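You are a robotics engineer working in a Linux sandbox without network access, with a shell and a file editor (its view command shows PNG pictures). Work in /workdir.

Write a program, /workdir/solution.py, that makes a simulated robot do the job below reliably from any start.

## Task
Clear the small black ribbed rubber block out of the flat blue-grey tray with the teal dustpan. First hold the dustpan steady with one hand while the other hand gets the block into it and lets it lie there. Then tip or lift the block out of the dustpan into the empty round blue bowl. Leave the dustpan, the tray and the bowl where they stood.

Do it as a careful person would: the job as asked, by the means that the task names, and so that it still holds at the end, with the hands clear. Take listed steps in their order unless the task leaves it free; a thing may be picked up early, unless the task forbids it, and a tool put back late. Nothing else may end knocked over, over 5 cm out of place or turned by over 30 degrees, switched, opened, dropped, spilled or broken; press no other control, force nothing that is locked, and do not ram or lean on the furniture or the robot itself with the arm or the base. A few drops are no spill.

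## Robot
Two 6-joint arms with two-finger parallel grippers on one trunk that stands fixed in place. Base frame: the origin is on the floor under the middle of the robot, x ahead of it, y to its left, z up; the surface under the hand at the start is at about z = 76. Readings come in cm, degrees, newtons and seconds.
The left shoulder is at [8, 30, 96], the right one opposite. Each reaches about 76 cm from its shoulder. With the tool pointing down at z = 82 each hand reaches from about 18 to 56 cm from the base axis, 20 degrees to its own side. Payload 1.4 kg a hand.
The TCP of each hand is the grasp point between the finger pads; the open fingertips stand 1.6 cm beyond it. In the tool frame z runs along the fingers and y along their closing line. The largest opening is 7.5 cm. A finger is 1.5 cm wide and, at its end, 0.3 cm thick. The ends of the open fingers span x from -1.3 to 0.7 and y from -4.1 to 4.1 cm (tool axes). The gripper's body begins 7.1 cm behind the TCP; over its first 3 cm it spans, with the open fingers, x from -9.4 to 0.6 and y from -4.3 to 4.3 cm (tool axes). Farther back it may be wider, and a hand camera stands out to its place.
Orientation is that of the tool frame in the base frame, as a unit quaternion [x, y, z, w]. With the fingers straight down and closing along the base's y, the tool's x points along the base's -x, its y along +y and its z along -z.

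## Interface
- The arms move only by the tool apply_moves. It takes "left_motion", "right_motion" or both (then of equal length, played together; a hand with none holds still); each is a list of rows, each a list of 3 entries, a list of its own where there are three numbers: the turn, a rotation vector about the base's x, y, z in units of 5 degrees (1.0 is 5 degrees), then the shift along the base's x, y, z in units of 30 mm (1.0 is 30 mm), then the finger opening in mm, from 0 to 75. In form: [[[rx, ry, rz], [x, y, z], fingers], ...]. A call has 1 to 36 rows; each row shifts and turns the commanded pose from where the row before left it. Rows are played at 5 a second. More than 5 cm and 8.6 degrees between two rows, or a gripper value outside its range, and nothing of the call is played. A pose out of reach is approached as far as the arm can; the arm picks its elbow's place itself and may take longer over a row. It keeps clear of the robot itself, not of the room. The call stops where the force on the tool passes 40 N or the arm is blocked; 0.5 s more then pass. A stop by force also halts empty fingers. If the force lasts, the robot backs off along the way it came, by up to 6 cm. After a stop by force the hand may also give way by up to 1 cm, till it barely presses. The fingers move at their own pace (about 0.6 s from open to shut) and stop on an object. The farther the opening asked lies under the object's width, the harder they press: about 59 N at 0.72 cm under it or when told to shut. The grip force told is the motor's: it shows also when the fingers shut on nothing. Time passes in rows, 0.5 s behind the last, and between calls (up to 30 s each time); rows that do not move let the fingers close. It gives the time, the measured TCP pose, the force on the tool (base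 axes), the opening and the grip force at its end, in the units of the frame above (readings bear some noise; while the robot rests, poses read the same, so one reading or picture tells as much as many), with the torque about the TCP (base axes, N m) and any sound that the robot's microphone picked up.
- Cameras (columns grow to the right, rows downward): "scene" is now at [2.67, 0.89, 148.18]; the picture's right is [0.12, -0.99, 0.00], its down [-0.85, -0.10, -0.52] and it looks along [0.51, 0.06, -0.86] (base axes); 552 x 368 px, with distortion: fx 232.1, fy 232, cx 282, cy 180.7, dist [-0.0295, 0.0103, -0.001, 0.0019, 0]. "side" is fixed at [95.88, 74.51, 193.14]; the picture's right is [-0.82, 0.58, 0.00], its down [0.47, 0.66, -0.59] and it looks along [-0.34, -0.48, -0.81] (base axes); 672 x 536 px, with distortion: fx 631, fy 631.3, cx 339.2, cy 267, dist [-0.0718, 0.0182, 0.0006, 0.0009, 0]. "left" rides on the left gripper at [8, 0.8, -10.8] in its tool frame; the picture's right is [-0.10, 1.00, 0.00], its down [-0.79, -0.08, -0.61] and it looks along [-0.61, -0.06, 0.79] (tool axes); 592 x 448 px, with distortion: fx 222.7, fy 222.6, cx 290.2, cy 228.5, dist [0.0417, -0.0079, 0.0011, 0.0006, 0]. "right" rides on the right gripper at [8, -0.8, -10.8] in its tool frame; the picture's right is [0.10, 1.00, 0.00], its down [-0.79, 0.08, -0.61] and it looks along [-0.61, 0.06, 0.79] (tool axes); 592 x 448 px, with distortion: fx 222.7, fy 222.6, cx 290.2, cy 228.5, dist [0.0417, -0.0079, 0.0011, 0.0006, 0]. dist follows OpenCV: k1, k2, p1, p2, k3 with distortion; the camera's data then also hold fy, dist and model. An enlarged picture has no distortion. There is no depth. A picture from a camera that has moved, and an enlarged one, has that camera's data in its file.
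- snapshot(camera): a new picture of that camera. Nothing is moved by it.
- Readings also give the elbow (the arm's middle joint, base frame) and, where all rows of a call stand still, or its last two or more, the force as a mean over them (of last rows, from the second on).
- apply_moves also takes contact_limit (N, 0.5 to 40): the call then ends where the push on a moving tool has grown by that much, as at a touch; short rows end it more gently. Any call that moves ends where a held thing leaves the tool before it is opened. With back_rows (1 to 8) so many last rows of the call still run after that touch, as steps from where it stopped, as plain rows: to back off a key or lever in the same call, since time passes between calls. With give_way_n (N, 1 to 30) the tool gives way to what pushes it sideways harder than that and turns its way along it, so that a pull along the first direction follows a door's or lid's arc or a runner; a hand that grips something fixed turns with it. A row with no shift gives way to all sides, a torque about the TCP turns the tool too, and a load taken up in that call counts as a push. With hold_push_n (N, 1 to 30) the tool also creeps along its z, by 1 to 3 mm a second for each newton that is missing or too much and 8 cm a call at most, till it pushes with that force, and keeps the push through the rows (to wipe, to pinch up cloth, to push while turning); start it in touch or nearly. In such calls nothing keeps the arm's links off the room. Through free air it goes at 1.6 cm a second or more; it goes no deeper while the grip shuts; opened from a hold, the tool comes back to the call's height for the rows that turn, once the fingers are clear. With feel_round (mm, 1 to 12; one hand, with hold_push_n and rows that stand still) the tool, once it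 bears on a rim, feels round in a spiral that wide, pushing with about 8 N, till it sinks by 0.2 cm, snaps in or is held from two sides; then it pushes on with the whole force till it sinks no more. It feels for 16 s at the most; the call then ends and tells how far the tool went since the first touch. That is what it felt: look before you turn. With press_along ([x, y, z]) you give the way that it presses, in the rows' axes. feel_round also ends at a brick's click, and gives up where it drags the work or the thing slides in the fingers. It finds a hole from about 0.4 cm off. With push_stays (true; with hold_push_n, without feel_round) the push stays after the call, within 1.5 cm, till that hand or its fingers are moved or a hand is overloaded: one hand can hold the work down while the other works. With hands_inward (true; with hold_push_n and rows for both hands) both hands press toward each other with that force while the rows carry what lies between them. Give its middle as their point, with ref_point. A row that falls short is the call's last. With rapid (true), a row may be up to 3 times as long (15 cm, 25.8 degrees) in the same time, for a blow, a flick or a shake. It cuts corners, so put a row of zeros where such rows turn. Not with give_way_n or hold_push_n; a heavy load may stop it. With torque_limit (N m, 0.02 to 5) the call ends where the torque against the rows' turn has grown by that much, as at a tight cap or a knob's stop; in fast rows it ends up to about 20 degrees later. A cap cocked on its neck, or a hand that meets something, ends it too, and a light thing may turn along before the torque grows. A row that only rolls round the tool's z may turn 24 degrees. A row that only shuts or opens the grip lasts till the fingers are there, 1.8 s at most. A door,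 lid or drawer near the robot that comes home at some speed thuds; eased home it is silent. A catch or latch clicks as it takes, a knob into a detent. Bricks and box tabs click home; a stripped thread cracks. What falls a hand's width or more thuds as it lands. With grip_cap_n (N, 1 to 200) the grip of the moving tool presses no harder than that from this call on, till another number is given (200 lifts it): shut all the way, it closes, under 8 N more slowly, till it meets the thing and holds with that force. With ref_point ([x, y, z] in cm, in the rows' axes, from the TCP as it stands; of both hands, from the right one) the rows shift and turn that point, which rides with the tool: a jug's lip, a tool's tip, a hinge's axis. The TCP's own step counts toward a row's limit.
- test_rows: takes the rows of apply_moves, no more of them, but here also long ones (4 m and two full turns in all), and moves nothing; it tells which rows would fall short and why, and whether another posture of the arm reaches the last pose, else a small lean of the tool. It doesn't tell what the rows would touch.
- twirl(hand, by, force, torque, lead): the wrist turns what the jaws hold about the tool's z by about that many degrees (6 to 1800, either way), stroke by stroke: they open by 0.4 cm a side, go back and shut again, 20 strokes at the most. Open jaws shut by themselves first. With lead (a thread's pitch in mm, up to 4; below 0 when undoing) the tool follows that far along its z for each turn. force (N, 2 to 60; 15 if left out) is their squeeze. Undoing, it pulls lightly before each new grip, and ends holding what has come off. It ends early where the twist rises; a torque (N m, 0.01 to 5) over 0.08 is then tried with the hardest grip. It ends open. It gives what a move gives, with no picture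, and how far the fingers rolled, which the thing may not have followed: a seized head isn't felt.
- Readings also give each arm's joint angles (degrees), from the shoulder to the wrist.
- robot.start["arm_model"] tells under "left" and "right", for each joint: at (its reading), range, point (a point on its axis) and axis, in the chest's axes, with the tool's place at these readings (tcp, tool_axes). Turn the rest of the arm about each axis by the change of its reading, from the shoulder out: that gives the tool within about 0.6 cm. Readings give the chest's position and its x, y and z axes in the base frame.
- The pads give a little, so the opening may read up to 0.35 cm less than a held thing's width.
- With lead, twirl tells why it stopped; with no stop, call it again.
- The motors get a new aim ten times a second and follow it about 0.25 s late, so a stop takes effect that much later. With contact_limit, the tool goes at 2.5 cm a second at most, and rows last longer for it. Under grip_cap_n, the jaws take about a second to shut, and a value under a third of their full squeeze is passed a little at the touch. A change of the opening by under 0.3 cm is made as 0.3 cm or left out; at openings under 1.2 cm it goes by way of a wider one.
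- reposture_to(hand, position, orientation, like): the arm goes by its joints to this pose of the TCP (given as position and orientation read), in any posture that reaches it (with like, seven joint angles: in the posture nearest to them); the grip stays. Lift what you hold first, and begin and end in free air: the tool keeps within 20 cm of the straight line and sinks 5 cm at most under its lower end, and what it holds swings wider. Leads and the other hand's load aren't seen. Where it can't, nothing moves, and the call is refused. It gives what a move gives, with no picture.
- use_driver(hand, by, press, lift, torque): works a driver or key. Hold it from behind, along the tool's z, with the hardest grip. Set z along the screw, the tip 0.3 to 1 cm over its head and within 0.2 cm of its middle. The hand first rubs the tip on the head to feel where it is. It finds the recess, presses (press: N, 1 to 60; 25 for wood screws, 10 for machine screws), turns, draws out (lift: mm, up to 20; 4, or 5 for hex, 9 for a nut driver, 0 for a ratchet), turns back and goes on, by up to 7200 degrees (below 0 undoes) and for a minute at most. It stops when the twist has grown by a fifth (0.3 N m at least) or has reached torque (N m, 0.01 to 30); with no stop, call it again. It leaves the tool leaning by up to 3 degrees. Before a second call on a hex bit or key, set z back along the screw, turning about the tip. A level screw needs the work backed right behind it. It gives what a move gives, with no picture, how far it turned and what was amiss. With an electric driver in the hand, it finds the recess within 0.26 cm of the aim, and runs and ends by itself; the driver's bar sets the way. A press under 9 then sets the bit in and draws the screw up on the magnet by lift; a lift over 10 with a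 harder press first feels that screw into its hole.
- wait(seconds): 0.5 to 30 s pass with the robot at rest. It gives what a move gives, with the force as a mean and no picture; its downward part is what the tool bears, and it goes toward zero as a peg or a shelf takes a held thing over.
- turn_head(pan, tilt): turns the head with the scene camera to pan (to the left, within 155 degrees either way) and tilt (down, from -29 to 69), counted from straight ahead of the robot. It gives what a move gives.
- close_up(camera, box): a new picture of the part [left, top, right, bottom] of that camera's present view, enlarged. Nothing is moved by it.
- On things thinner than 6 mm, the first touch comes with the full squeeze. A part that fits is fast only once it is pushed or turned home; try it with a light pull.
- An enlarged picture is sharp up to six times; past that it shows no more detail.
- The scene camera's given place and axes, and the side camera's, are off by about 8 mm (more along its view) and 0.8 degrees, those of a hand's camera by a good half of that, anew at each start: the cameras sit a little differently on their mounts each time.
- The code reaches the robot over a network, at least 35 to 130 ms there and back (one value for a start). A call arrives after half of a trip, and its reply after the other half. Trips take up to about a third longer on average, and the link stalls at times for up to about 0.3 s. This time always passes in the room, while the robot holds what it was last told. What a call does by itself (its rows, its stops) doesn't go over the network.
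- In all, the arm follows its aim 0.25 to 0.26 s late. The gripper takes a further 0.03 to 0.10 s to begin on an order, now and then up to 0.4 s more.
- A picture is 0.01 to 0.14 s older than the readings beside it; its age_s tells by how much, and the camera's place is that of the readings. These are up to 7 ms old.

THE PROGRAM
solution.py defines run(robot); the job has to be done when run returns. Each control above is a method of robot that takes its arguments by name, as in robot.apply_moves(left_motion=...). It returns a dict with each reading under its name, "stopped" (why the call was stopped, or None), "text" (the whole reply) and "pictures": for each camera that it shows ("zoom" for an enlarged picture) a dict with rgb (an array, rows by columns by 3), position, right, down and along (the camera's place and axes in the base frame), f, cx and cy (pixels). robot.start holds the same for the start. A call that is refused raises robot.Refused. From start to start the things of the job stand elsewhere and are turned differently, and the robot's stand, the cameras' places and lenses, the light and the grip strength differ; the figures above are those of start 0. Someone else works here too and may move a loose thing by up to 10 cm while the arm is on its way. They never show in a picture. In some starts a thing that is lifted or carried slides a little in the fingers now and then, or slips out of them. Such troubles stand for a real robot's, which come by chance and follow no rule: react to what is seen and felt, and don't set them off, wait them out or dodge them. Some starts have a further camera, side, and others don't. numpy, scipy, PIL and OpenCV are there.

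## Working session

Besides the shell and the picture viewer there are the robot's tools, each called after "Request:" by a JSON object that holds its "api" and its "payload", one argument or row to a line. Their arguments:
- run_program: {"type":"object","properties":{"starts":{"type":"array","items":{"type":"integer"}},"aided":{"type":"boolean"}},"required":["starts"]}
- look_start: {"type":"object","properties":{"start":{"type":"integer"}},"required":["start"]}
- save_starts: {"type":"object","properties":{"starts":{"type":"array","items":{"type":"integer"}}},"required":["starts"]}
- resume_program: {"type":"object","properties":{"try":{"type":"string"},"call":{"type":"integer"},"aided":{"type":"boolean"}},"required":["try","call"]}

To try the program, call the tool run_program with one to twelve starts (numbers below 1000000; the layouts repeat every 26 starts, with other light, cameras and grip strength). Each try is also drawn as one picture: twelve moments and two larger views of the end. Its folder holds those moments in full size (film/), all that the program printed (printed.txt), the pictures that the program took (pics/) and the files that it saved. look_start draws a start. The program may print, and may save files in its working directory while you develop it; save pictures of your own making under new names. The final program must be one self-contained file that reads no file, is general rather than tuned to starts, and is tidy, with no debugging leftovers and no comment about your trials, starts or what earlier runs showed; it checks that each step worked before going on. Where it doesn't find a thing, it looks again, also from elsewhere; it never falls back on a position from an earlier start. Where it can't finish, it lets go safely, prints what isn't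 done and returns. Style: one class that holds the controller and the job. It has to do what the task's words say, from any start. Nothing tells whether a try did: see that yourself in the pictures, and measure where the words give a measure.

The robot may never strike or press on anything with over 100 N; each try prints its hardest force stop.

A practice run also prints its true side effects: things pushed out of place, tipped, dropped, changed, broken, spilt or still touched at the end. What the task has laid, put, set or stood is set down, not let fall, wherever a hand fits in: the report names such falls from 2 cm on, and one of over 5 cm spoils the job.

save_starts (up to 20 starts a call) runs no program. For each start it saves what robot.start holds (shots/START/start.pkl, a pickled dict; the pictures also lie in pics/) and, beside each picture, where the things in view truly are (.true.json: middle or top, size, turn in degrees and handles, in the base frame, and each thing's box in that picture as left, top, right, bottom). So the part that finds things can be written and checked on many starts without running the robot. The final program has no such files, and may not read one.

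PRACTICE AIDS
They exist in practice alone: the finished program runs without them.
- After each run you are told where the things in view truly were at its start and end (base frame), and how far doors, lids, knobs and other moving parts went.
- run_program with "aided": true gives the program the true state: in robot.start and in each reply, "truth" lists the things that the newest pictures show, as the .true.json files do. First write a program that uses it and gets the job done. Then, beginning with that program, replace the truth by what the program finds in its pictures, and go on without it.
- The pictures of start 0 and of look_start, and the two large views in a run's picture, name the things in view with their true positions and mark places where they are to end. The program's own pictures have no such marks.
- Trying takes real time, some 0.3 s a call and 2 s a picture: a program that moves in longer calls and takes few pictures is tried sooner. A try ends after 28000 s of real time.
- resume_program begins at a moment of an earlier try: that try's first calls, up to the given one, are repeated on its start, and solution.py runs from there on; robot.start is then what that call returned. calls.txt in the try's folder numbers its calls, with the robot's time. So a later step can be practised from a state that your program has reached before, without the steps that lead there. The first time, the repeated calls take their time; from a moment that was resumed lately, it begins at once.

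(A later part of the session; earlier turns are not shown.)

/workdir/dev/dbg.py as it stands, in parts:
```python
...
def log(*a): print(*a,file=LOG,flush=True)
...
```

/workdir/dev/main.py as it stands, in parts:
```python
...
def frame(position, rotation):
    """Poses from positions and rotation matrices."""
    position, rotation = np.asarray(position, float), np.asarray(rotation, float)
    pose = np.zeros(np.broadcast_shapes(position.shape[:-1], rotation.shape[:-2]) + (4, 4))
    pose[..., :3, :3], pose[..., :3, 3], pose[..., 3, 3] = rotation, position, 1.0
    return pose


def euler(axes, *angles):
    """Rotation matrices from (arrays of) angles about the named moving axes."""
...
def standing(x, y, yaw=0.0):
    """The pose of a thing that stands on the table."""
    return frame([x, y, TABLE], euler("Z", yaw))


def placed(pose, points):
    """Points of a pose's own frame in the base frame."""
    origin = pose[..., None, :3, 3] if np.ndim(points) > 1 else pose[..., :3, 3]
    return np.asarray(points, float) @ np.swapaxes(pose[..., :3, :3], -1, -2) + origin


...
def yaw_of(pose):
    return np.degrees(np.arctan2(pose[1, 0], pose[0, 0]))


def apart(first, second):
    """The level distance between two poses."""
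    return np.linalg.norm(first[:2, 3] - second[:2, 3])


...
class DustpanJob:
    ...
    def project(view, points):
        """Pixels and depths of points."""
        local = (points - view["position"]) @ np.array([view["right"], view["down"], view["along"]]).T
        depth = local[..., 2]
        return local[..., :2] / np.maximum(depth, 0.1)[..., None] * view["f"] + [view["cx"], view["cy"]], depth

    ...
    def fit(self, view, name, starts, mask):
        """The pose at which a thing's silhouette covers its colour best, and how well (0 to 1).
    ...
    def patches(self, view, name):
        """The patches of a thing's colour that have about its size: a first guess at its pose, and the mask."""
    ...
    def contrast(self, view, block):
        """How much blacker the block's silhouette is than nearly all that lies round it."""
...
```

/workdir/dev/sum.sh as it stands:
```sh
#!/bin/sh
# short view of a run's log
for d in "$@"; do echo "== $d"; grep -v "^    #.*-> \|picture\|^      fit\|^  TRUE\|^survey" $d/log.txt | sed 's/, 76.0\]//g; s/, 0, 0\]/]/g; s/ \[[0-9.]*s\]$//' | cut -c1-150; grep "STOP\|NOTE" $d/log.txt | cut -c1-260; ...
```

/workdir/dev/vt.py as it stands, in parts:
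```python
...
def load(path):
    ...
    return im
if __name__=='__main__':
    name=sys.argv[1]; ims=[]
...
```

Request:
{"api": "run_program", "payload": {
  "starts": [17,1,13,25,12,21],
  "aided": true
}}

```text
start 17: the program ran to its end; ended at 308 s after 201 calls; force stops 0; side effects: none; picture: runs/014_start17/film.png
truly, at the start (base frame, cm): dustpan middle [47.2, -3.0, 79.2], turned 0.0 degrees; rubber grip middle [44.0, -25.0, 77.2], turned -90.0 degrees; dustpan top [51.0, -3.0, 76.5], turned 0.0 degrees; blue wash bowl middle [50.6, 25.0, 80.6], turned 177.0 degrees; grey tray middle [50.0, -29.0, 77.1], turned -90.0 degrees; left bench drawer middle [49.8, 23.0, 63.3], slid to 0.0 (shut 0.0, open 31.0); right bench drawer middle [49.8, -39.0, 63.3], slid to 0.0 (shut 0.0, open 31.0); sponge middle [70.0, 53.0, 77.6]
truly, at the end (base frame, cm): dustpan middle [47.3, -3.8, 79.2], turned 0.0 degrees; rubber grip middle [48.6, 22.5, 77.2], turned -152.0 degrees; dustpan top [51.1, -3.8, 76.5], turned 0.0 degrees; blue wash bowl middle [50.6, 25.0, 80.6], turned 177.0 degrees; grey tray middle [50.5, -28.9, 77.1], turned -90.0 degrees; right bench drawer middle [49.8, -39.0, 63.3], slid to 0.0 (shut 0.0, open 31.0); left bench drawer middle [49.8, 23.0, 63.3], slid to 0.0 (shut 0.0, open 31.0)
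truly, parts that move: left bench drawer slides from 0 (shut) to 310 (open) mm: 0 at the start, 0 to 0 on the way, 0 at the end; right bench drawer slides from 0 (shut) to 310 (open) mm: 0 at the start, 0 to 0 on the way, 0 at the end; kitchen scale tare button slides from 0 (shut) to 2 (open) mm: -0 at the start, -0 to -0 on the way, -0 at the end

start 1: the program ran to its end; ended at 209 s after 138 calls; force stops 0; side effects: none; picture: runs/014_start1/film.png
truly, at the start (base frame, cm): dustpan middle [47.2, -3.0, 79.2], turned 0.0 degrees; rubber grip middle [44.0, -25.0, 77.2], turned -90.0 degrees; dustpan top [51.0, -3.0, 76.5], turned 0.0 degrees; blue wash bowl middle [54.3, 26.8, 80.6], turned 71.0 degrees; grey tray middle [50.0, -29.0, 77.1], turned -90.0 degrees; left bench drawer middle [49.8, 23.0, 63.3], slid to 0.0 (shut 0.0, open 31.0); right bench drawer middle [49.8, -39.0, 63.3], slid to 0.0 (shut 0.0, open 31.0); sponge middle [70.0, 53.0, 77.6]
truly, at the end (base frame, cm): dustpan middle [47.6, -2.4, 79.2], turned 1.0 degrees; rubber grip middle [51.6, 26.7, 77.2], turned 16.0 degrees; dustpan top [51.4, -2.4, 76.5], turned 1.0 degrees; blue wash bowl middle [55.4, 26.7, 80.6], turned 71.0 degrees; grey tray middle [50.0, -29.0, 77.1], turned -90.0 degrees; right bench drawer middle [49.8, -39.0, 63.3], slid to 0.0 (shut 0.0, open 31.0); left bench drawer middle [49.8, 23.0, 63.3], slid to 0.0 (shut 0.0, open 31.0)
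truly, parts that move: left bench drawer slides from 0 (shut) to 310 (open) mm: 0 at the start, 0 to 0 on the way, 0 at the end; right bench drawer slides from 0 (shut) to 310 (open) mm: 0 at the start, 0 to 0 on the way, 0 at the end; kitchen scale tare button slides from 0 (shut) to 2 (open) mm: -0 at the start, -0 to -0 on the way, -0 at the end

start 13: the program ran to its end; ended at 101 s after 80 calls; force stops 0; side effects: none; picture: runs/014_start13/film.png
truly, at the start (base frame, cm): dustpan middle [47.2, 2.0, 79.2], turned 0.0 degrees; rubber grip middle [44.0, -20.0, 77.2], turned -90.0 degrees; dustpan top [51.0, 2.0, 76.5], turned 0.0 degrees; blue wash bowl middle [49.5, 35.8, 80.6], turned -92.0 degrees; grey tray middle [50.0, -24.0, 77.1], turned -90.0 degrees; left bench drawer middle [49.8, 28.0, 63.3], slid to 0.0 (shut 0.0, open 31.0); right bench drawer middle [49.8, -34.0, 63.3], slid to 0.0 (shut 0.0, open 31.0); sponge middle [70.0, 58.0, 77.6]
truly, at the end (base frame, cm): dustpan middle [47.5, 1.4, 79.2], turned 0.0 degrees; rubber grip middle [46.5, 36.9, 77.2], turned -17.0 degrees; dustpan top [51.3, 1.5, 76.5], turned 0.0 degrees; blue wash bowl middle [49.5, 35.8, 80.6], turned -92.0 degrees; grey tray middle [50.7, -23.9, 77.1], turned -90.0 degrees; right bench drawer middle [49.8, -34.0, 63.3], slid to 0.0 (shut 0.0, open 31.0); left bench drawer middle [49.8, 28.0, 63.3], slid to 0.0 (shut 0.0, open 31.0)
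truly, parts that move: left bench drawer slides from 0 (shut) to 310 (open) mm: 0 at the start, 0 to 0 on the way, 0 at the end; right bench drawer slides from 0 (shut) to 310 (open) mm: 0 at the start, 0 to 0 on the way, 0 at the end; kitchen scale tare button slides from 0 (shut) to 2 (open) mm: -0 at the start, -0 to -0 on the way, -0 at the end

start 25: the program ran to its end; ended at 143 s after 111 calls; force stops 0; side effects: none; picture: runs/014_start25/film.png
truly, at the start (base frame, cm): dustpan middle [57.2, -8.0, 79.2], turned 0.0 degrees; rubber grip middle [54.0, -30.0, 77.2], turned -90.0 degrees; dustpan top [61.0, -8.0, 76.5], turned 0.0 degrees; blue wash bowl middle [64.5, 23.4, 80.6], turned 91.0 degrees; grey tray middle [60.0, -34.0, 77.1], turned -90.0 degrees; left bench drawer middle [59.8, 18.0, 63.3], slid to 0.0 (shut 0.0, open 31.0); right bench drawer middle [59.8, -44.0, 63.3], slid to 0.0 (shut 0.0, open 31.0)
truly, at the end (base frame, cm): dustpan middle [57.1, -7.9, 79.2], turned 1.0 degrees; rubber grip middle [61.1, 23.9, 77.2], turned -15.0 degrees; dustpan top [60.9, -7.8, 76.5], turned 1.0 degrees; blue wash bowl middle [64.5, 23.4, 80.6], turned 91.0 degrees; grey tray middle [60.1, -33.9, 77.1], turned -90.0 degrees
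truly, parts that move: left bench drawer slides from 0 (shut) to 310 (open) mm: 0 at the start, 0 to 0 on the way, 0 at the end; right bench drawer slides from 0 (shut) to 310 (open) mm: 0 at the start, 0 to 0 on the way, 0 at the end; kitchen scale tare button slides from 0 (shut) to 2 (open) mm: -0 at the start, -0 to -0 on the way, -0 at the end

start 12: the program ran to its end; ended at 231 s after 146 calls; force stops 0; side effects: none; picture: runs/014_start12/film.png
truly, at the start (base frame, cm): dustpan middle [57.2, -8.0, 79.2], turned 0.0 degrees; rubber grip middle [54.0, -30.0, 77.2], turned -90.0 degrees; dustpan top [61.0, -8.0, 76.5], turned 0.0 degrees; blue wash bowl middle [50.7, 26.9, 80.6], turned -98.0 degrees; grey tray middle [60.0, -34.0, 77.1], turned -90.0 degrees; left bench drawer middle [59.8, 18.0, 63.3], slid to 0.0 (shut 0.0, open 31.0); right bench drawer middle [59.8, -44.0, 63.3], slid to 0.0 (shut 0.0, open 31.0)
truly, at the end (base frame, cm): dustpan middle [57.5, -6.6, 79.2], turned 2.0 degrees; rubber grip middle [47.9, 26.0, 77.2], turned 16.0 degrees; dustpan top [61.2, -6.4, 76.5], turned 2.0 degrees; blue wash bowl middle [51.0, 26.9, 80.6], turned -98.0 degrees; grey tray middle [60.1, -34.0, 77.1], turned -90.0 degrees
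truly, parts that move: left bench drawer slides from 0 (shut) to 310 (open) mm: 0 at the start, 0 to 0 on the way, 0 at the end; right bench drawer slides from 0 (shut) to 310 (open) mm: 0 at the start, 0 to 0 on the way, 0 at the end; kitchen scale tare button slides from 0 (shut) to 2 (open) mm: -0 at the start, -0 to -0 on the way, -0 at the end

start 21: the program ran to its end; ended at 131 s after 91 calls; force stops 0; side effects: dustpan was pushed out of place; picture: runs/014_start21/film.png
truly, at the start (base frame, cm): dustpan middle [57.2, -8.0, 79.2], turned 0.0 degrees; rubber grip middle [54.0, -30.0, 77.2], turned -90.0 degrees; dustpan top [61.0, -8.0, 76.5], turned 0.0 degrees; blue wash bowl middle [49.9, 26.3, 80.6], turned -5.0 degrees; grey tray middle [60.0, -34.0, 77.1], turned -90.0 degrees; left bench drawer middle [59.8, 18.0, 63.3], slid to 0.0 (shut 0.0, open 31.0); right bench drawer middle [59.8, -44.0, 63.3], slid to 0.0 (shut 0.0, open 31.0)
truly, at the end (base frame, cm): dustpan middle [43.7, 1.2, 79.2], turned 1.0 degrees; rubber grip middle [46.9, 31.0, 77.2], turned 3.0 degrees; dustpan top [47.4, 1.2, 76.5], turned 1.0 degrees; blue wash bowl middle [47.4, 30.6, 80.6], turned -28.0 degrees; grey tray middle [60.6, -34.0, 77.1], turned -90.0 degrees
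truly, parts that move: left bench drawer slides from 0 (shut) to 310 (open) mm: 0 at the start, 0 to 0 on the way, 0 at the end; right bench drawer slides from 0 (shut) to 310 (open) mm: 0 at the start, 0 to 0 on the way, 0 at the end; kitchen scale tare button slides from 0 (shut) to 2 (open) mm: -0 at the start, -0 to -0 on the way, -0 at the end
Not done: the dustpan is not back where it stood: the dustpan couldn't be slid there.
```

```bash
cd /workdir && sh dev/sum.sh runs/014_start21; grep -n "TRUE bowl\|TRUE pan" runs/014_start21/log.txt;  for s in 17 1 12; do sh dev/sum.sh runs/014_start$s | grep -v "^refind(.*= \[\|^touch_down.*True\|^unmoved.*True"; done
```

```text
== runs/014_start21
  things {'pan': '[58.2, -8.9@[0]', 'bowl': '[50.5, 25.4@[41]', 'tray': '[60.7, -34.9@[180]', 'block': '[54.5, -30.7@[91]'}
plan_pan() = (G(c5.7 [46.1, -8.8, 80.8] y-0 p-10 r-24) [-13.4, 6.0, 0.0] [3.0, -2.5, 1.3] 20)
refind(left pan [58.2, -8.9@[0]) = [57.8, -8.6, 76.3]@[-2, -1, 0]
refind(left pan [57.8, -8.6, 76.3]@[-2, -1, 0]) = [64.9, -4.9, 76.3]@[-1, -1, 0]
grip_pan(G(c5.7 [46.1, -8.8, 80.8] y-0 p-10 r-24)) = False
  things {'pan': '[65.6, -4.5@[1]', 'bowl': '[50.5, 25.4@[41]', 'tray': '[60.8, -34.9@[180]', 'block': '[54.5, -30.7@[91]'}
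plan_pan() = (G(c9.3 [65.8, 7.7, 77.8] y1 p-45 r0) [-20.8, 4.0, 0.0] [3.0, -2.5, 1.3] 140)
refind(left pan [65.6, -4.5@[1]) = [64.8, -3.6, 76.1]@[-1, 1, 0]
refind(left pan [64.8, -3.6, 76.1]@[-1, 1, 0]) = [64.7, -3.3, 76.2]@[-2, 1, 0]
grip_pan(G(c9.3 [65.8, 7.7, 77.8] y1 p-45 r0)) = True
unmoved((bowl tray)) = True
slide_pan([-20.8, 4.0, 0.0]) = True
plan_take(right (pan . [140, 130, 150, 320, 310, 330] 8.00)) = (G(c0.9 [54.5, -30.7, 77.3] y271 p0 r0) 4.60)
refind(right block [54.5, -30.7@[91]) = [54.0, -29.8, 75.7]@[92]
refind(right block [54.0, -29.8, 75.7]@[92]) = [54.0, -29.6, 75.8]@[92]
touch_down(right [54.0, -29.3, 77.9]@[92, 0, 180]) = True
plan_lay G(c0.4 [48.0, -2.8, 77.3] y330 p0 r8)
refind(right pan [44.9, -0.3@[1]) = [43.5, 1.6@[2]
touch_down(right [46.2, -0.7, 78.1]@[150, 0, 172]) = True
refind(right block [46.5, -0.8@[-30]) = [47.0, -0.9, 76.1]@[-30]
lay_block(right (pan . [140, 130, 150, 320, 310, 330] 8.00)) = True
  things {'pan': '[44.6, 0.5@[0]', 'bowl': '[48.0, 29.7@[7]', 'tray': '[61.4, -34.8@[180]', 'block': '[47.9, -2.0@[150]'}
plan_take(left (bowl . . 13.00)) = (G(c1.6 [47.9, -2.0, 77.3] y330 p-15 r0) 4.60)
refind(left block [47.9, -2.0@[150]) = [47.6, -1.6, 76.3]@[146]
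refind(left block [47.6, -1.6, 76.3]@[146]) = [47.8, -1.4, 76.4]@[146]
touch_down(left [47.4, -1.1, 78.4]@[146, 15, 180]) = True
plan_lay G(c1.1 [48.0, 29.7, 77.5] y0 p-5 r0)
refind(left bowl [48.0, 29.7@[7]) = [47.7, 31.1@[7]
touch_down(left [47.3, 31.1, 78.3]@[-180, 5, -180]) = True
refind(left block [47.7, 31.1@[0]) = [47.4, 31.7@[0]
lay_block(left (bowl . . 13.00)) = True
  things {'pan': '[44.6, 0.5@[0]', 'bowl': '[48.0, 29.7@[90]', 'tray': '[61.4, -34.8@[180]'}
Not done: the dustpan is not back where it stood: the dustpan couldn't be slid there.
1:  TRUE pan [57.2, -8.0, 79.2] 0.0 0 [76.0, 82.4]
3:  TRUE bowl [49.9, 26.3, 80.6] -5.0 0 [76.0, 85.3]
19:  TRUE pan [62.6, -4.8, 79.2] 1.0 0 [76.0, 82.4]
20:  TRUE pan [64.3, -3.8, 79.2] 1.0 0 [76.0, 82.4]
47:  TRUE pan [44.4, 1.5, 79.2] 0.0 0 [76.0, 82.4]
48:  TRUE bowl [47.2, 29.3, 80.6] -27.0 0 [76.0, 85.3]
50:  TRUE pan [43.8, 1.4, 79.2] 1.0 0 [76.0, 82.4]
106:  TRUE bowl [47.4, 30.6, 80.6] -28.0 0 [76.0, 85.3]
== runs/014_start17
  things {'pan': '[45.8, -1.6@[0]', 'bowl': '[49.0, 25.7@[96]', 'tray': '[48.2, -27.0@[0]', 'block': '[42.3, -23.1@[90]'}
plan_pan() = (G(c3.0 [33.7, -1.6, 80.8] y-0 p-10 r8) [0.0, 0.0, 0.0] [6.0, -5.0, 1.3] 120)
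grip_pan(G(c3.0 [33.7, -1.6, 80.8] y-0 p-10 r8)) = True
slide_pan([0.0, 0.0, 0.0]) = True
plan_take(right (pan . [120, 110, 130, 300, 290, 310] 8.00)) = (G(c5.2 [42.3, -23.1, 77.3] y270 p10 r0) 4.60)
refind(right block [44.8, -24.7, 75.7]@[89]) = None
  things {'tray': '[48.4, -26.5@[1]', 'block': '[42.3, -23.0@[90]'}
plan_take(right (pan . [120, 110, 130, 300, 290, 310] 8.00)) = (G(c5.3 [42.3, -23.0, 77.3] y270 p10 r0) 4.60)
refind(right block [44.7, -24.8, 75.7]@[89]) = None
  things {'tray': '[48.4, -26.5@[1]', 'block': '[42.3, -23.0@[90]'}
plan_take(right (pan . [120, 110, 130, 300, 290, 310] 8.00)) = (G(c5.3 [42.3, -23.0, 77.3] y270 p10 r0) 4.60)
refind(right block [44.7, -24.7, 75.7]@[88]) = None
  things {'tray': '[48.4, -26.5@[1]', 'block': '[42.3, -23.0@[90]'}
plan_take(right (pan . [120, 110, 130, 300, 290, 310] 8.00)) = (G(c5.3 [42.3, -23.0, 77.3] y270 p10 r0) 4.60)
refind(right block [44.7, -24.8, 75.6]@[89]) = None
  things {'tray': '[48.4, -26.6@[1]', 'block': '[42.3, -23.0@[90]'}
plan_take(right (pan . [120, 110, 130, 300, 290, 310] 8.00)) = (G(c5.3 [42.3, -23.0, 77.3] y270 p10 r0) 4.60)
refind(right block [44.8, -24.7, 75.7]@[89]) = None
  things {'tray': '[48.4, -26.5@[1]', 'block': '[42.3, -23.0@[90]'}
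plan_take(right (pan . [120, 110, 130, 300, 290, 310] 8.00)) = (G(c5.3 [42.3, -23.0, 77.3] y270 p10 r0) 4.60)
refind(right block [44.7, -24.8, 75.7]@[90]) = None
  things {'tray': '[48.4, -26.5@[1]', 'block': '[42.3, -23.0@[90]'}
  things {'pan': '[45.9, -2.2@[0]', 'bowl': '[49.0, 25.7@[49]', 'tray': '[48.2, -26.9@[0]', 'block': '[42.3, -23.0@[90]'}
plan_pan() = (G(c6.3 [33.9, -2.3, 80.8] y0 p0 r4) [-3.6, 2.0, 0.0] [6.0, -5.0, 1.3] 120)
grip_pan(G(c6.3 [33.9, -2.3, 80.8] y0 p0 r4)) = True
slide_pan([-3.6, 2.0, 0.0]) = True
plan_take(right (pan . [120, 110, 130, 300, 290, 310] 8.00)) = (G(c3.3 [42.3, -23.0, 77.3] y270 p10 r0) 4.60)
refind(right block [44.8, -24.7, 75.7]@[89]) = None
  things {'tray': '[48.3, -26.6@[2]', 'block': '[42.3, -23.0@[88]'}
plan_take(right (pan . [120, 110, 130, 300, 290, 310] 8.00)) = (G(c3.3 [42.3, -23.0, 77.3] y268 p10 r0) 4.60)
refind(right block [44.7, -24.7, 75.6]@[89]) = None
  things {'tray': '[48.3, -26.6@[2]', 'block': '[42.3, -23.0@[90]'}
plan_take(right (pan . [120, 110, 130, 300, 290, 310] 8.00)) = (G(c3.3 [42.3, -23.0, 77.3] y270 p10 r0) 4.60)
refind(right block [44.7, -24.8, 75.6]@[89]) = None
  things {'tray': '[48.2, -26.6@[2]', 'block': '[42.3, -23.0@[90]'}
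plan_take(right (pan . [120, 110, 130, 300, 290, 310] 8.00)) = (G(c3.3 [42.3, -23.0, 77.3] y270 p10 r0) 4.60)
refind(right block [44.7, -24.7, 75.7]@[89]) = None
  things {'tray': '[48.3, -26.6@[2]', 'block': '[42.3, -23.0@[90]'}
plan_take(right (pan . [120, 110, 130, 300, 290, 310] 8.00)) = (G(c3.3 [42.3, -23.0, 77.3] y270 p10 r0) 4.60)
refind(right block [44.7, -24.7, 75.7]@[89]) = None
  things {'tray': '[48.3, -26.6@[2]', 'block': '[42.3, -23.0@[90]'}
plan_take(right (pan . [120, 110, 130, 300, 290, 310] 8.00)) = (G(c3.3 [42.3, -23.0, 77.3] y270 p10 r0) 4.60)
refind(right block [44.7, -24.8, 75.7]@[89]) = None
  things {'tray': '[48.3, -26.6@[2]', 'block': '[42.3, -23.0@[89]'}
  things {'pan': '[42.4, -0.7@[1]', 'bowl': '[49.0, 25.7@[49]', 'tray': '[48.2, -26.9@[0]', 'block': '[42.3, -23.0@[90]'}
plan_pan() = (G(c4.8 [30.3, -1.0, 80.8] y1 p0 r8) [0.0, 0.0, 0.0] [6.0, -5.0, 1.3] 80)
grip_pan(G(c4.8 [30.3, -1.0, 80.8] y1 p0 r8)) = True
slide_pan([0.0, 0.0, 0.0]) = True
plan_take(right (pan . [80, 70, 90, 260, 250, 270] 8.00)) = (G(c7.7 [42.3, -23.0, 77.3] y90 p-30 r0) 4.60)
plan_lay G(c6.3 [48.5, -7.1, 77.3] y80 p-40 r20)
lay_block(right (pan . [80, 70, 90, 260, 250, 270] 8.00)) = True
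  things {'pan': '[42.6, -1.3@[1]', 'bowl': '[49.0, 25.7@[46]', 'tray': '[48.8, -26.8@[-180]', 'block': '[47.9, -5.7@[71]'}
plan_take(left (bowl . . 13.00)) = (G(c3.8 [47.9, -5.7, 77.3] y71 p15 r-12) 4.60)
plan_lay G(c1.7 [46.8, 23.4, 77.5] y30 p5 r-4)
lay_block(left (bowl . . 13.00)) = True
  things {'pan': '[42.6, -1.5@[1]', 'bowl': '[49.0, 25.7@[41]', 'tray': '[48.8, -26.9@[-180]'}
grip_pan(G(c6.2 [30.6, -1.8, 80.8] y1 p0 r4)) = True
slide_pan([3.1, -0.2, 0.0] -1.42) = True
  things {'pan': '[45.8, -2.4@[0]', 'bowl': '[49.0, 25.7@[41]', 'tray': '[48.8, -26.8@[0]'}
== runs/014_start1
  things {'pan': '[46.9, -3.7@[0]', 'bowl': '[54.0, 26.6@[116]', 'tray': '[49.2, -30.4@[0]', 'block': '[43.3, -26.2@[90]'}
plan_pan() = (G(c4.1 [34.9, -3.7, 80.8] y-0 p-5 r4) [-3.6, 0.0, 0.0] [6.0, -5.0, 1.3] 120)
grip_pan(G(c4.1 [34.9, -3.7, 80.8] y-0 p-5 r4)) = True
slide_pan([-3.6, 0.0, 0.0]) = True
plan_take(right (pan . [120, 110, 130, 300, 290, 310] 8.00)) = (G(c2.4 [43.3, -26.2, 77.3] y270 p10 r0) 4.60)
refind(right block [43.3, -26.2@[90]) = None
  things {'tray': '[49.2, -30.4@[0]', 'block': '[43.3, -26.1@[89]'}
plan_take(right (pan . [120, 110, 130, 300, 290, 310] 8.00)) = (G(c2.4 [43.3, -26.1, 77.3] y269 p10 r0) 4.60)
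refind(right block [43.3, -26.1@[89]) = None
  things {'tray': '[49.2, -30.4@[0]', 'block': '[43.3, -26.1@[89]'}
plan_take(right (pan . [120, 110, 130, 300, 290, 310] 8.00)) = (G(c2.4 [43.3, -26.1, 77.3] y269 p10 r0) 4.60)
refind(right block [43.3, -26.1@[89]) = None
  things {'tray': '[49.2, -30.4@[0]', 'block': '[43.3, -26.1@[89]'}
plan_take(right (pan . [120, 110, 130, 300, 290, 310] 8.00)) = (G(c2.4 [43.3, -26.1, 77.3] y269 p10 r0) 4.60)
refind(right block [43.3, -26.1@[89]) = None
  things {'tray': '[49.2, -30.4@[0]', 'block': '[43.3, -26.1@[89]'}
plan_take(right (pan . [120, 110, 130, 300, 290, 310] 8.00)) = (G(c2.4 [43.3, -26.1, 77.3] y269 p10 r0) 4.60)
refind(right block [43.3, -26.1@[89]) = None
  things {'tray': '[49.2, -30.4@[0]', 'block': '[43.3, -26.1@[89]'}
plan_take(right (pan . [120, 110, 130, 300, 290, 310] 8.00)) = (G(c2.4 [43.3, -26.1, 77.3] y269 p10 r0) 4.60)
refind(right block [43.7, -24.1, 75.8]@[92]) = None
  things {'tray': '[49.2, -30.4@[0]', 'block': '[43.3, -26.1@[89]'}
  things {'pan': '[43.1, -3.1@[1]', 'bowl': '[53.9, 26.6@[106]', 'tray': '[49.2, -30.4@[0]', 'block': '[43.3, -26.1@[89]'}
plan_pan() = (G(c3.7 [31.0, -3.2, 80.8] y1 p-5 r8) [0.0, 4.0, 0.0] [6.0, -5.0, 1.3] 0)
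grip_pan(G(c3.7 [31.0, -3.2, 80.8] y1 p-5 r8)) = True
slide_pan([0.0, 4.0, 0.0]) = True
plan_take(right (pan . [0, -10, 10, 180, 170, 190] 8.00)) = (G(c3.5 [43.3, -26.1, 77.3] y269 p0 r0) 4.60)
plan_lay G(c3.3 [49.2, -5.9, 77.3] y0 p-5 r20)
lay_block(right (pan . [0, -10, 10, 180, 170, 190] 8.00)) = True
  things {'pan': '[43.1, 1.1@[0]', 'bowl': '[54.0, 26.6@[119]', 'tray': '[49.2, -30.3@[0]', 'block': '[49.8, -4.8@[179]'}
plan_take(left (bowl . . 13.00)) = (G(c4.1 [49.8, -4.8, 77.3] y359 p-25 r-4) 4.60)
plan_lay G(c2.6 [50.8, 26.0, 77.5] y15 p-25 r0)
refind(left block [50.7, 26.9@[15]) = None
lay_block(left (bowl . . 13.00)) = False
  things {'pan': '[43.2, 1.1@[0]', 'bowl': '[55.1, 26.5@[106]', 'block': '[52.1, 26.8@[16]'}
  things {'pan': '[43.1, 1.1@[0]', 'bowl': '[55.1, 26.5@[106]', 'tray': '[49.2, -30.3@[0]'}
grip_pan(G(c4.5 [31.0, 1.0, 80.8] y0 p-5 r4)) = True
slide_pan([3.8, -4.8, 0.0] -0.43) = True
  things {'pan': '[47.4, -3.1@[0]', 'bowl': '[55.1, 26.5@[106]', 'tray': '[49.2, -30.3@[0]'}
== runs/014_start12
  things {'pan': '[55.7, -9.4@[0]', 'bowl': '[48.5, 25.1@[136]', 'tray': '[58.7, -35.5@[1]', 'block': '[52.4, -31.2@[92]'}
plan_pan() = (G(c3.4 [43.7, -9.3, 80.8] y-0 p-15 r-12) [-8.6, 2.0, 0.0] [6.0, 2.5, 1.3] 100)
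grip_pan(G(c3.4 [43.7, -9.3, 80.8] y-0 p-15 r-12)) = True
slide_pan([-8.6, 2.0, 0.0]) = True
plan_take(right (pan . [100, 90, 110, 280, 270, 290] 8.00)) = (G(c2.6 [52.4, -31.2, 77.3] y272 p10 r0) 4.60)
refind(right block [54.1, -29.7, 75.6]@[94]) = None
  things {'tray': '[58.7, -35.4@[0]', 'block': '[52.6, -31.3@[90]'}
plan_take(right (pan . [100, 90, 110, 280, 270, 290] 8.00)) = (G(c2.6 [52.6, -31.3, 77.3] y270 p10 r0) 4.60)
refind(right block [54.2, -29.7, 75.7]@[94]) = None
  things {'tray': '[58.7, -35.4@[0]', 'block': '[52.4, -31.1@[93]'}
plan_take(right (pan . [100, 90, 110, 280, 270, 290] 8.00)) = (G(c2.6 [52.4, -31.1, 77.3] y273 p10 r0) 4.60)
refind(right block [54.1, -29.7, 75.6]@[93]) = None
  things {'tray': '[58.7, -35.4@[0]', 'block': '[52.6, -31.2@[91]'}
plan_take(right (pan . [100, 90, 110, 280, 270, 290] 8.00)) = (G(c2.6 [52.6, -31.2, 77.3] y271 p10 r0) 4.60)
refind(right block [54.2, -29.7, 75.7]@[94]) = None
  things {'tray': '[58.6, -35.4@[0]', 'block': '[52.4, -31.1@[93]'}
plan_take(right (pan . [100, 90, 110, 280, 270, 290] 8.00)) = (G(c2.6 [52.4, -31.1, 77.3] y273 p10 r0) 4.60)
refind(right block [54.1, -29.7, 75.6]@[93]) = None
  things {'tray': '[58.7, -35.4@[0]', 'block': '[52.4, -31.1@[92]'}
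plan_take(right (pan . [100, 90, 110, 280, 270, 290] 8.00)) = (G(c2.6 [52.4, -31.1, 77.3] y272 p10 r0) 4.60)
refind(right block [54.2, -29.7, 75.6]@[94]) = None
  things {'tray': '[58.6, -35.4@[0]', 'block': '[52.4, -31.1@[93]'}
  things {'pan': '[47.3, -7.1@[-1]', 'bowl': '[48.4, 25.1@[128]', 'tray': '[58.7, -35.4@[0]', 'block': '[52.4, -31.1@[93]'}
plan_pan() = (G(c2.3 [35.3, -7.0, 80.8] y-1 p-15 r4) [0.0, 6.0, 0.0] [3.0, -5.0, 1.3] 0)
grip_pan(G(c2.3 [35.3, -7.0, 80.8] y-1 p-15 r4)) = True
slide_pan([0.0, 6.0, 0.0]) = True
plan_take(right (pan . [0, -10, 10, 180, 170, 190] 8.00)) = (G(c3.7 [52.4, -31.1, 77.3] y273 p0 r0) 4.60)
plan_lay G(c4.5 [50.3, -8.0, 77.3] y10 p-10 r16)
lay_block(right (pan . [0, -10, 10, 180, 170, 190] 8.00)) = True
  things {'pan': '[47.1, -1.0@[-1]', 'bowl': '[48.5, 25.0@[128]', 'tray': '[58.8, -35.4@[0]', 'block': '[51.0, -7.6@[5]'}
plan_take(left (bowl . . 13.00)) = (G(c4.7 [51.0, -7.6, 77.3] y5 p-25 r-12) 4.60)
plan_lay G(c2.8 [45.4, 24.0, 77.5] y15 p-25 r-4)
lay_block(left (bowl . . 13.00)) = True
  things {'pan': '[47.2, -1.0@[-1]', 'bowl': '[48.7, 25.0@[15]', 'tray': '[58.8, -35.4@[0]'}
grip_pan(G(c3.5 [35.2, -0.7, 80.8] y-1 p-15 r-8)) = True
slide_pan([8.5, -8.4, 0.0] 1.31) = True
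  things {'pan': '[56.0, -7.9@[2]', 'bowl': '[48.8, 25.0@[125]', 'tray': '[58.8, -35.4@[0]'}
```

View /workdir/runs/014_start21/film.png

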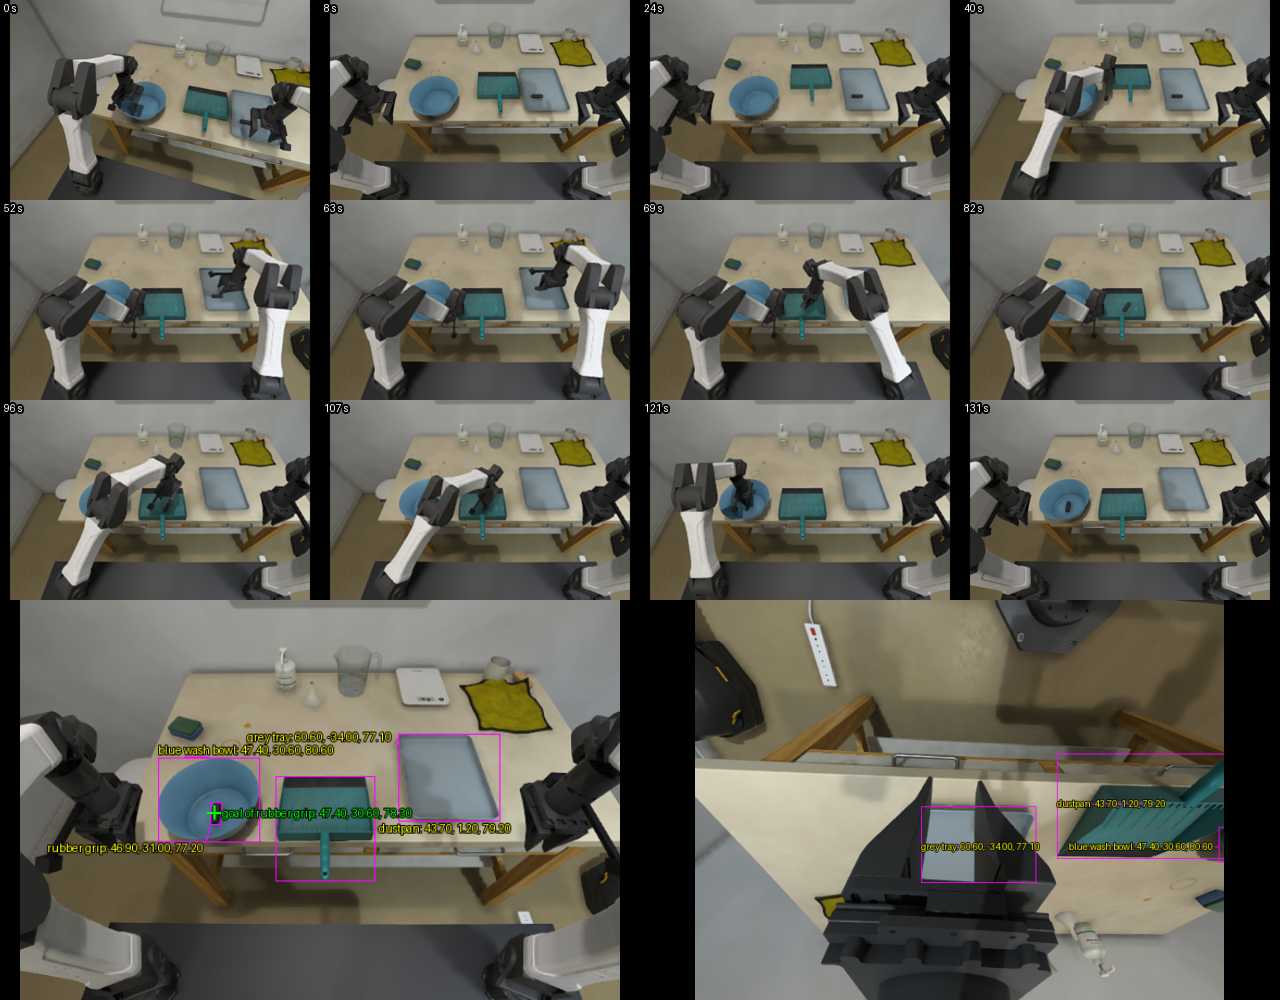

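```bash
cd /workdir && cat > dev/fails.sh <<'E'
#!/bin/sh
# first shot of each run in which the block was not refound
for d in "$@"; do awk -v d=$d '/picture/{n=substr($1,2)} /^refind\(.*block.*= None/{printf "%s/shot_%03d.pkl\n", d, n}' $d/log.txt | head -${N:-1}; done
E
F=$(sh dev/fails.sh runs/014_start17 runs/014_start1 runs/014_start12); python dev/bt.py $F; python dev/vt.py block $F; cat dev/bt.py
```

```text
014_start17/shot_020.pkl right 77.2 GOOD 0.57/0.12 0.83/0.25 0.37/0.17 BAD [45, -40]0.96/0.48 [59, -38]0.66/0.56 [58, -36]0.66/0.65 [57, -37]0.67/0.34
014_start1/shot_019.pkl right 77.2 GOOD 0.76/0.33 0.79/0.32 0.43/0.11 0.24/0.11 BAD [44, -44]0.90/0.59 [44, -39]0.64/0.49 [45, -45]0.84/0.25
014_start12/shot_020.pkl right 77.2 GOOD 0.65/0.17 0.74/0.16 0.47/0.15 BAD [73, -46]0.61/0.08 [56, -45]0.97/0.47 [69, -40]0.79/0.81 [68, -40]0.65/0.65 [70, -42]0.69/0.59 [39, -58]0.73/0.21 [67, -41]0.64/0.35
runs/014_start17/shot_020.pkl None [44.0, -25.0, 77.2]
runs/014_start1/shot_019.pkl None [44.0, -25.0, 77.2]
runs/014_start12/shot_020.pkl (array([ 55.6, -45.3,  76. ]), 4) [54.0, -30.0, 77.2]
# block detection on all saved shots: candidates with quality/contrast
import sys,glob; sys.path.insert(0,'/workdir/dev')
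from vt import *
for p in sys.argv[1:]:
    d=pickle.load(open(p,'rb'))
    if d['call']=='snapshot' and d['args']['camera']=='scene': continue
    try: j,v,d=load(p)
    except Exception as e: print(p,'ERR',e); continue
    t=d['truth'].get('block',{}).get('centre'); good=[];bad=[]
    for g,patch in j.patches(v,'block'):
        pose,q=j.fit(v,'block',[g@frame([0,0,0],euler('Z',a)) for a in (-20,0,20)],patch); c=j.contrast(v,pose)
        if t and np.linalg.norm(pose[:2,3]-t[:2])<3.5: good.append(f'{q:.2f}/{c:.2f}')
        elif q>.55 and c>.05: bad.append(f'{pose[:2,3].round().astype(int).tolist()}{q:.2f}/{c:.2f}')
    print(p[5:],v['camera'],t and t[2],'GOOD',*good,'BAD',*bad)
```

View /tmp/o.png

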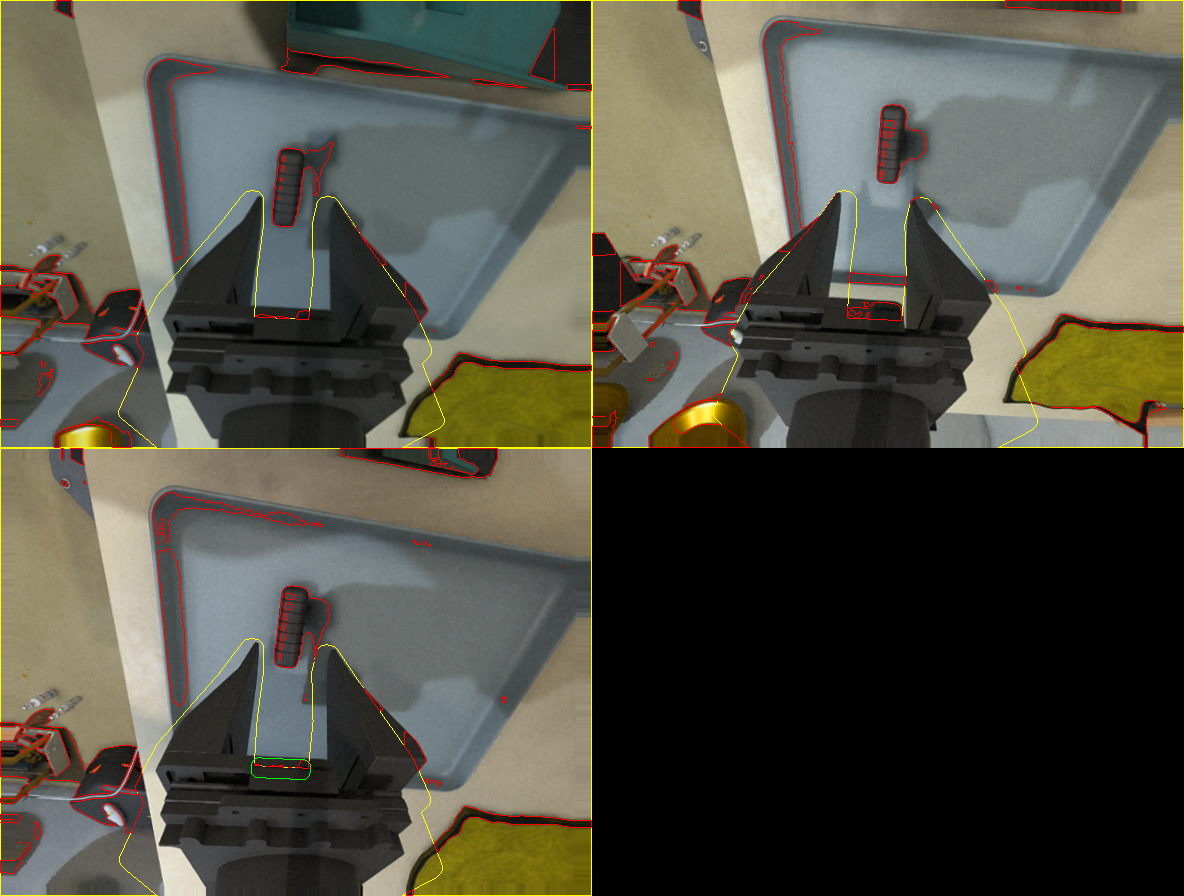

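```bash
cd /workdir && cat > dev/bb.py <<'E'
# block benchmark: best true candidate and best false one in every picture where the block lies still
import sys,glob,re; sys.path.insert(0,'/workdir/dev')
from vt import *
from multiprocessing import Pool
def shots():
    out=[]
    for run in sorted(glob.glob('runs/0[1-9][0-9]_*')):
        if not os.path.exists(run+'/log.txt') or run<'runs/011': continue
        seen=set(); n=None; heads=0
        for l in open(run+'/log.txt'):
            m=re.match(r'\s+#(\d+) picture (\w+)',l)
            if m: n=int(m[1]); cam=m[2]
            m=re.match(r'refind\((\w+) block \[([-\d.]+), ([-\d.]+)',l)
            if m:
                key=(m[1],round(float(m[2])/1.5),round(float(m[3])/1.5))
                if key not in seen: seen.add(key); out.append((f'{run}/shot_{n:03d}.pkl',float(m[2]),float(m[3])))
            m=re.search(r"things.*'block': '\[([-\d.]+), ([-\d.]+)",l)
            if m and cam=='scene':
                key=('s',round(float(m[1])/3),round(float(m[2])/3))
                if key not in seen: seen.add(key); out.append((f'{run}/shot_{n:03d}.pkl',float(m[1]),float(m[2])))
    return out
def one(a):
    p,x,y=a; j,v,d=load(p); near=standing(x,y); good=[];bad=[]
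    for g,patch in j.patches(v,'block'):
        if v['camera']!='scene' and apart(g,near)>12: continue
        pose,q=j.fit(v,'block',[g@frame([0,0,0],euler('Z',a)) for a in (-20,0,20)],patch); c=j.contrast(v,pose)
        (good if apart(pose,near)<4.2 else bad).append((round(float(q),2),round(float(c),2),*pose[:2,3].round(1).tolist(),round(yaw_of(pose)%180)))
    k=lambda t:min((t[0]-.68)/.15,(t[1]-.25)/.25)
    return p[5:].replace('shot_','').replace('.pkl',''),v['camera'][0],max(good,key=k,default=(0,0)),max(bad,key=k,default=(0,0))
if __name__=='__main__':
    with Pool(2) as P: r=P.map(one,shots())
    pickle.dump(r,open('/tmp/bb.pkl','wb'))
    k=lambda t:min((t[0]-.68)/.15,(t[1]-.25)/.25)
    print(len(r),'worst true:'); [print(' ',*x[:3]) for x in sorted(r,key=lambda x:k(x[2]))[:14]]
    print('best false:'); [print(' ',*x[:2],x[3],'true',x[2][:2]) for x in sorted(r,key=lambda x:-k(x[3]))[:8]]
E
export OMP_NUM_THREADS=1; time python dev/bb.py; cp /tmp/bb.pkl /tmp/bb0.pkl
```

```text
117 worst true:
  014_start1/123 l (0.55, 0.79, 53.1, 27.7, 13)
  014_start12/020 r (0.65, 0.17, 54.5, -29.3, 82)
  012_start0/080 l (0.64, 1.41, 56.2, 28.5, 161)
  014_start17/026 r (0.67, 0.19, 45.0, -24.6, 75)
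  013_start14/088 l (0.66, 1.35, 60.6, 26.5, 163)
  013_start11/058 s (0.68, 1.15, 55.6, -4.2, 124)
  013_start14/090 s (0.68, 0.83, 57.7, 27.3, 163)
  014_start17/020 r (0.83, 0.25, 44.8, -24.8, 85)
  012_start8/045 s (0.69, 1.1, 53.8, -0.3, 7)
  012_start0/052 s (0.7, 1.08, 52.8, -7.1, 111)
  014_start25/089 l (0.7, 1.22, 64.3, 22.6, 163)
  014_start1/041 r (0.9, 0.29, 43.5, -24.2, 91)
  014_start12/100 s (0.71, 1.1, 51.0, -7.6, 5)
  013_start14/058 s (0.72, 1.12, 51.9, -9.0, 113)
best false:
  014_start12/095 r (0.98, 0.78, 62.5, -3.3, 91) true (0.88, 1.22)
  014_start21/059 l (0.92, 0.77, 58.2, -8.0, 86) true (0.93, 0.95)
  012_start3/064 l (0.87, 0.82, 61.1, -7.6, 89) true (0.88, 1.15)
  012_start3/055 r (0.85, 0.64, 61.8, -1.8, 91) true (0.91, 1.38)
  012_start3/062 l (0.85, 0.83, 60.4, -13.7, 79) true (0.91, 1.23)
  014_start25/058 s (0.84, 1.09, 51.7, 50.1, 1) true (0.76, 1.07)
  012_start0/047 r (0.82, 0.59, 58.9, -16.1, 8) true (0.85, 0.98)
  012_start8/047 l (0.81, 0.75, 61.4, 0.1, 91) true (0.76, 1.25)
real	0m18.914s
user	0m33.629s
sys	0m2.118s
```

```bash
cd /workdir && cat > dev/crop.py <<'E'
# crops around benchmark candidates: python dev/crop.py true|false N
import sys; sys.path.insert(0,'/workdir/dev')
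from vt import *
r=pickle.load(open('/tmp/bb.pkl','rb')); k=lambda t:min((t[0]-.68)/.15,(t[1]-.25)/.25)
items=[(x[0],x[2]) for x in sorted(r,key=lambda x:k(x[2]))[:12] if len(x[2])>2]+[(x[0],x[3]) for x in sorted(r,key=lambda x:-k(x[3]))[:12] if len(x[3])>2]
ims=[]
for n,c in items:
    a,b=n.split('/'); j,v,d=load(f'runs/{a}/shot_{b}.pkl'); P=standing(c[2],c[3],c[4])
    px=j.project(v,placed(P,j.silhouettes['block'][0]))[0]; m=px.mean(0); h=int(max(np.ptp(px,axis=0).max()*.9,28))
    T=np.array([[105/h,0,105-m[0]*105/h],[0,105/h,105-m[1]*105/h]])
    im=cv2.warpAffine(v['rgb'],T,(210,210),flags=cv2.INTER_CUBIC)
    cv2.polylines(im,[cv2.convexHull(np.int32(px@T[:,:2].T+T[:,2]))],True,(0,255,0),1)
    o=cv2.warpAffine(v['open'].astype(np.uint8),T,(210,210)); cv2.drawContours(im,cv2.findContours(o,cv2.RETR_LIST,cv2.CHAIN_APPROX_NONE)[0],-1,(255,255,0),1)
    cv2.putText(im,f'{n[6:]} {c[0]}/{c[1]}',(2,12),0,.42,(255,80,80),1); ims.append(im)
while len(ims)%6: ims.append(ims[0]*0)
cv2.imwrite('/tmp/o.png',np.vstack([np.hstack(ims[i:i+6]) for i in range(0,len(ims),6)])[...,::-1])
E
python dev/crop.py
```

```text
(no output)
```

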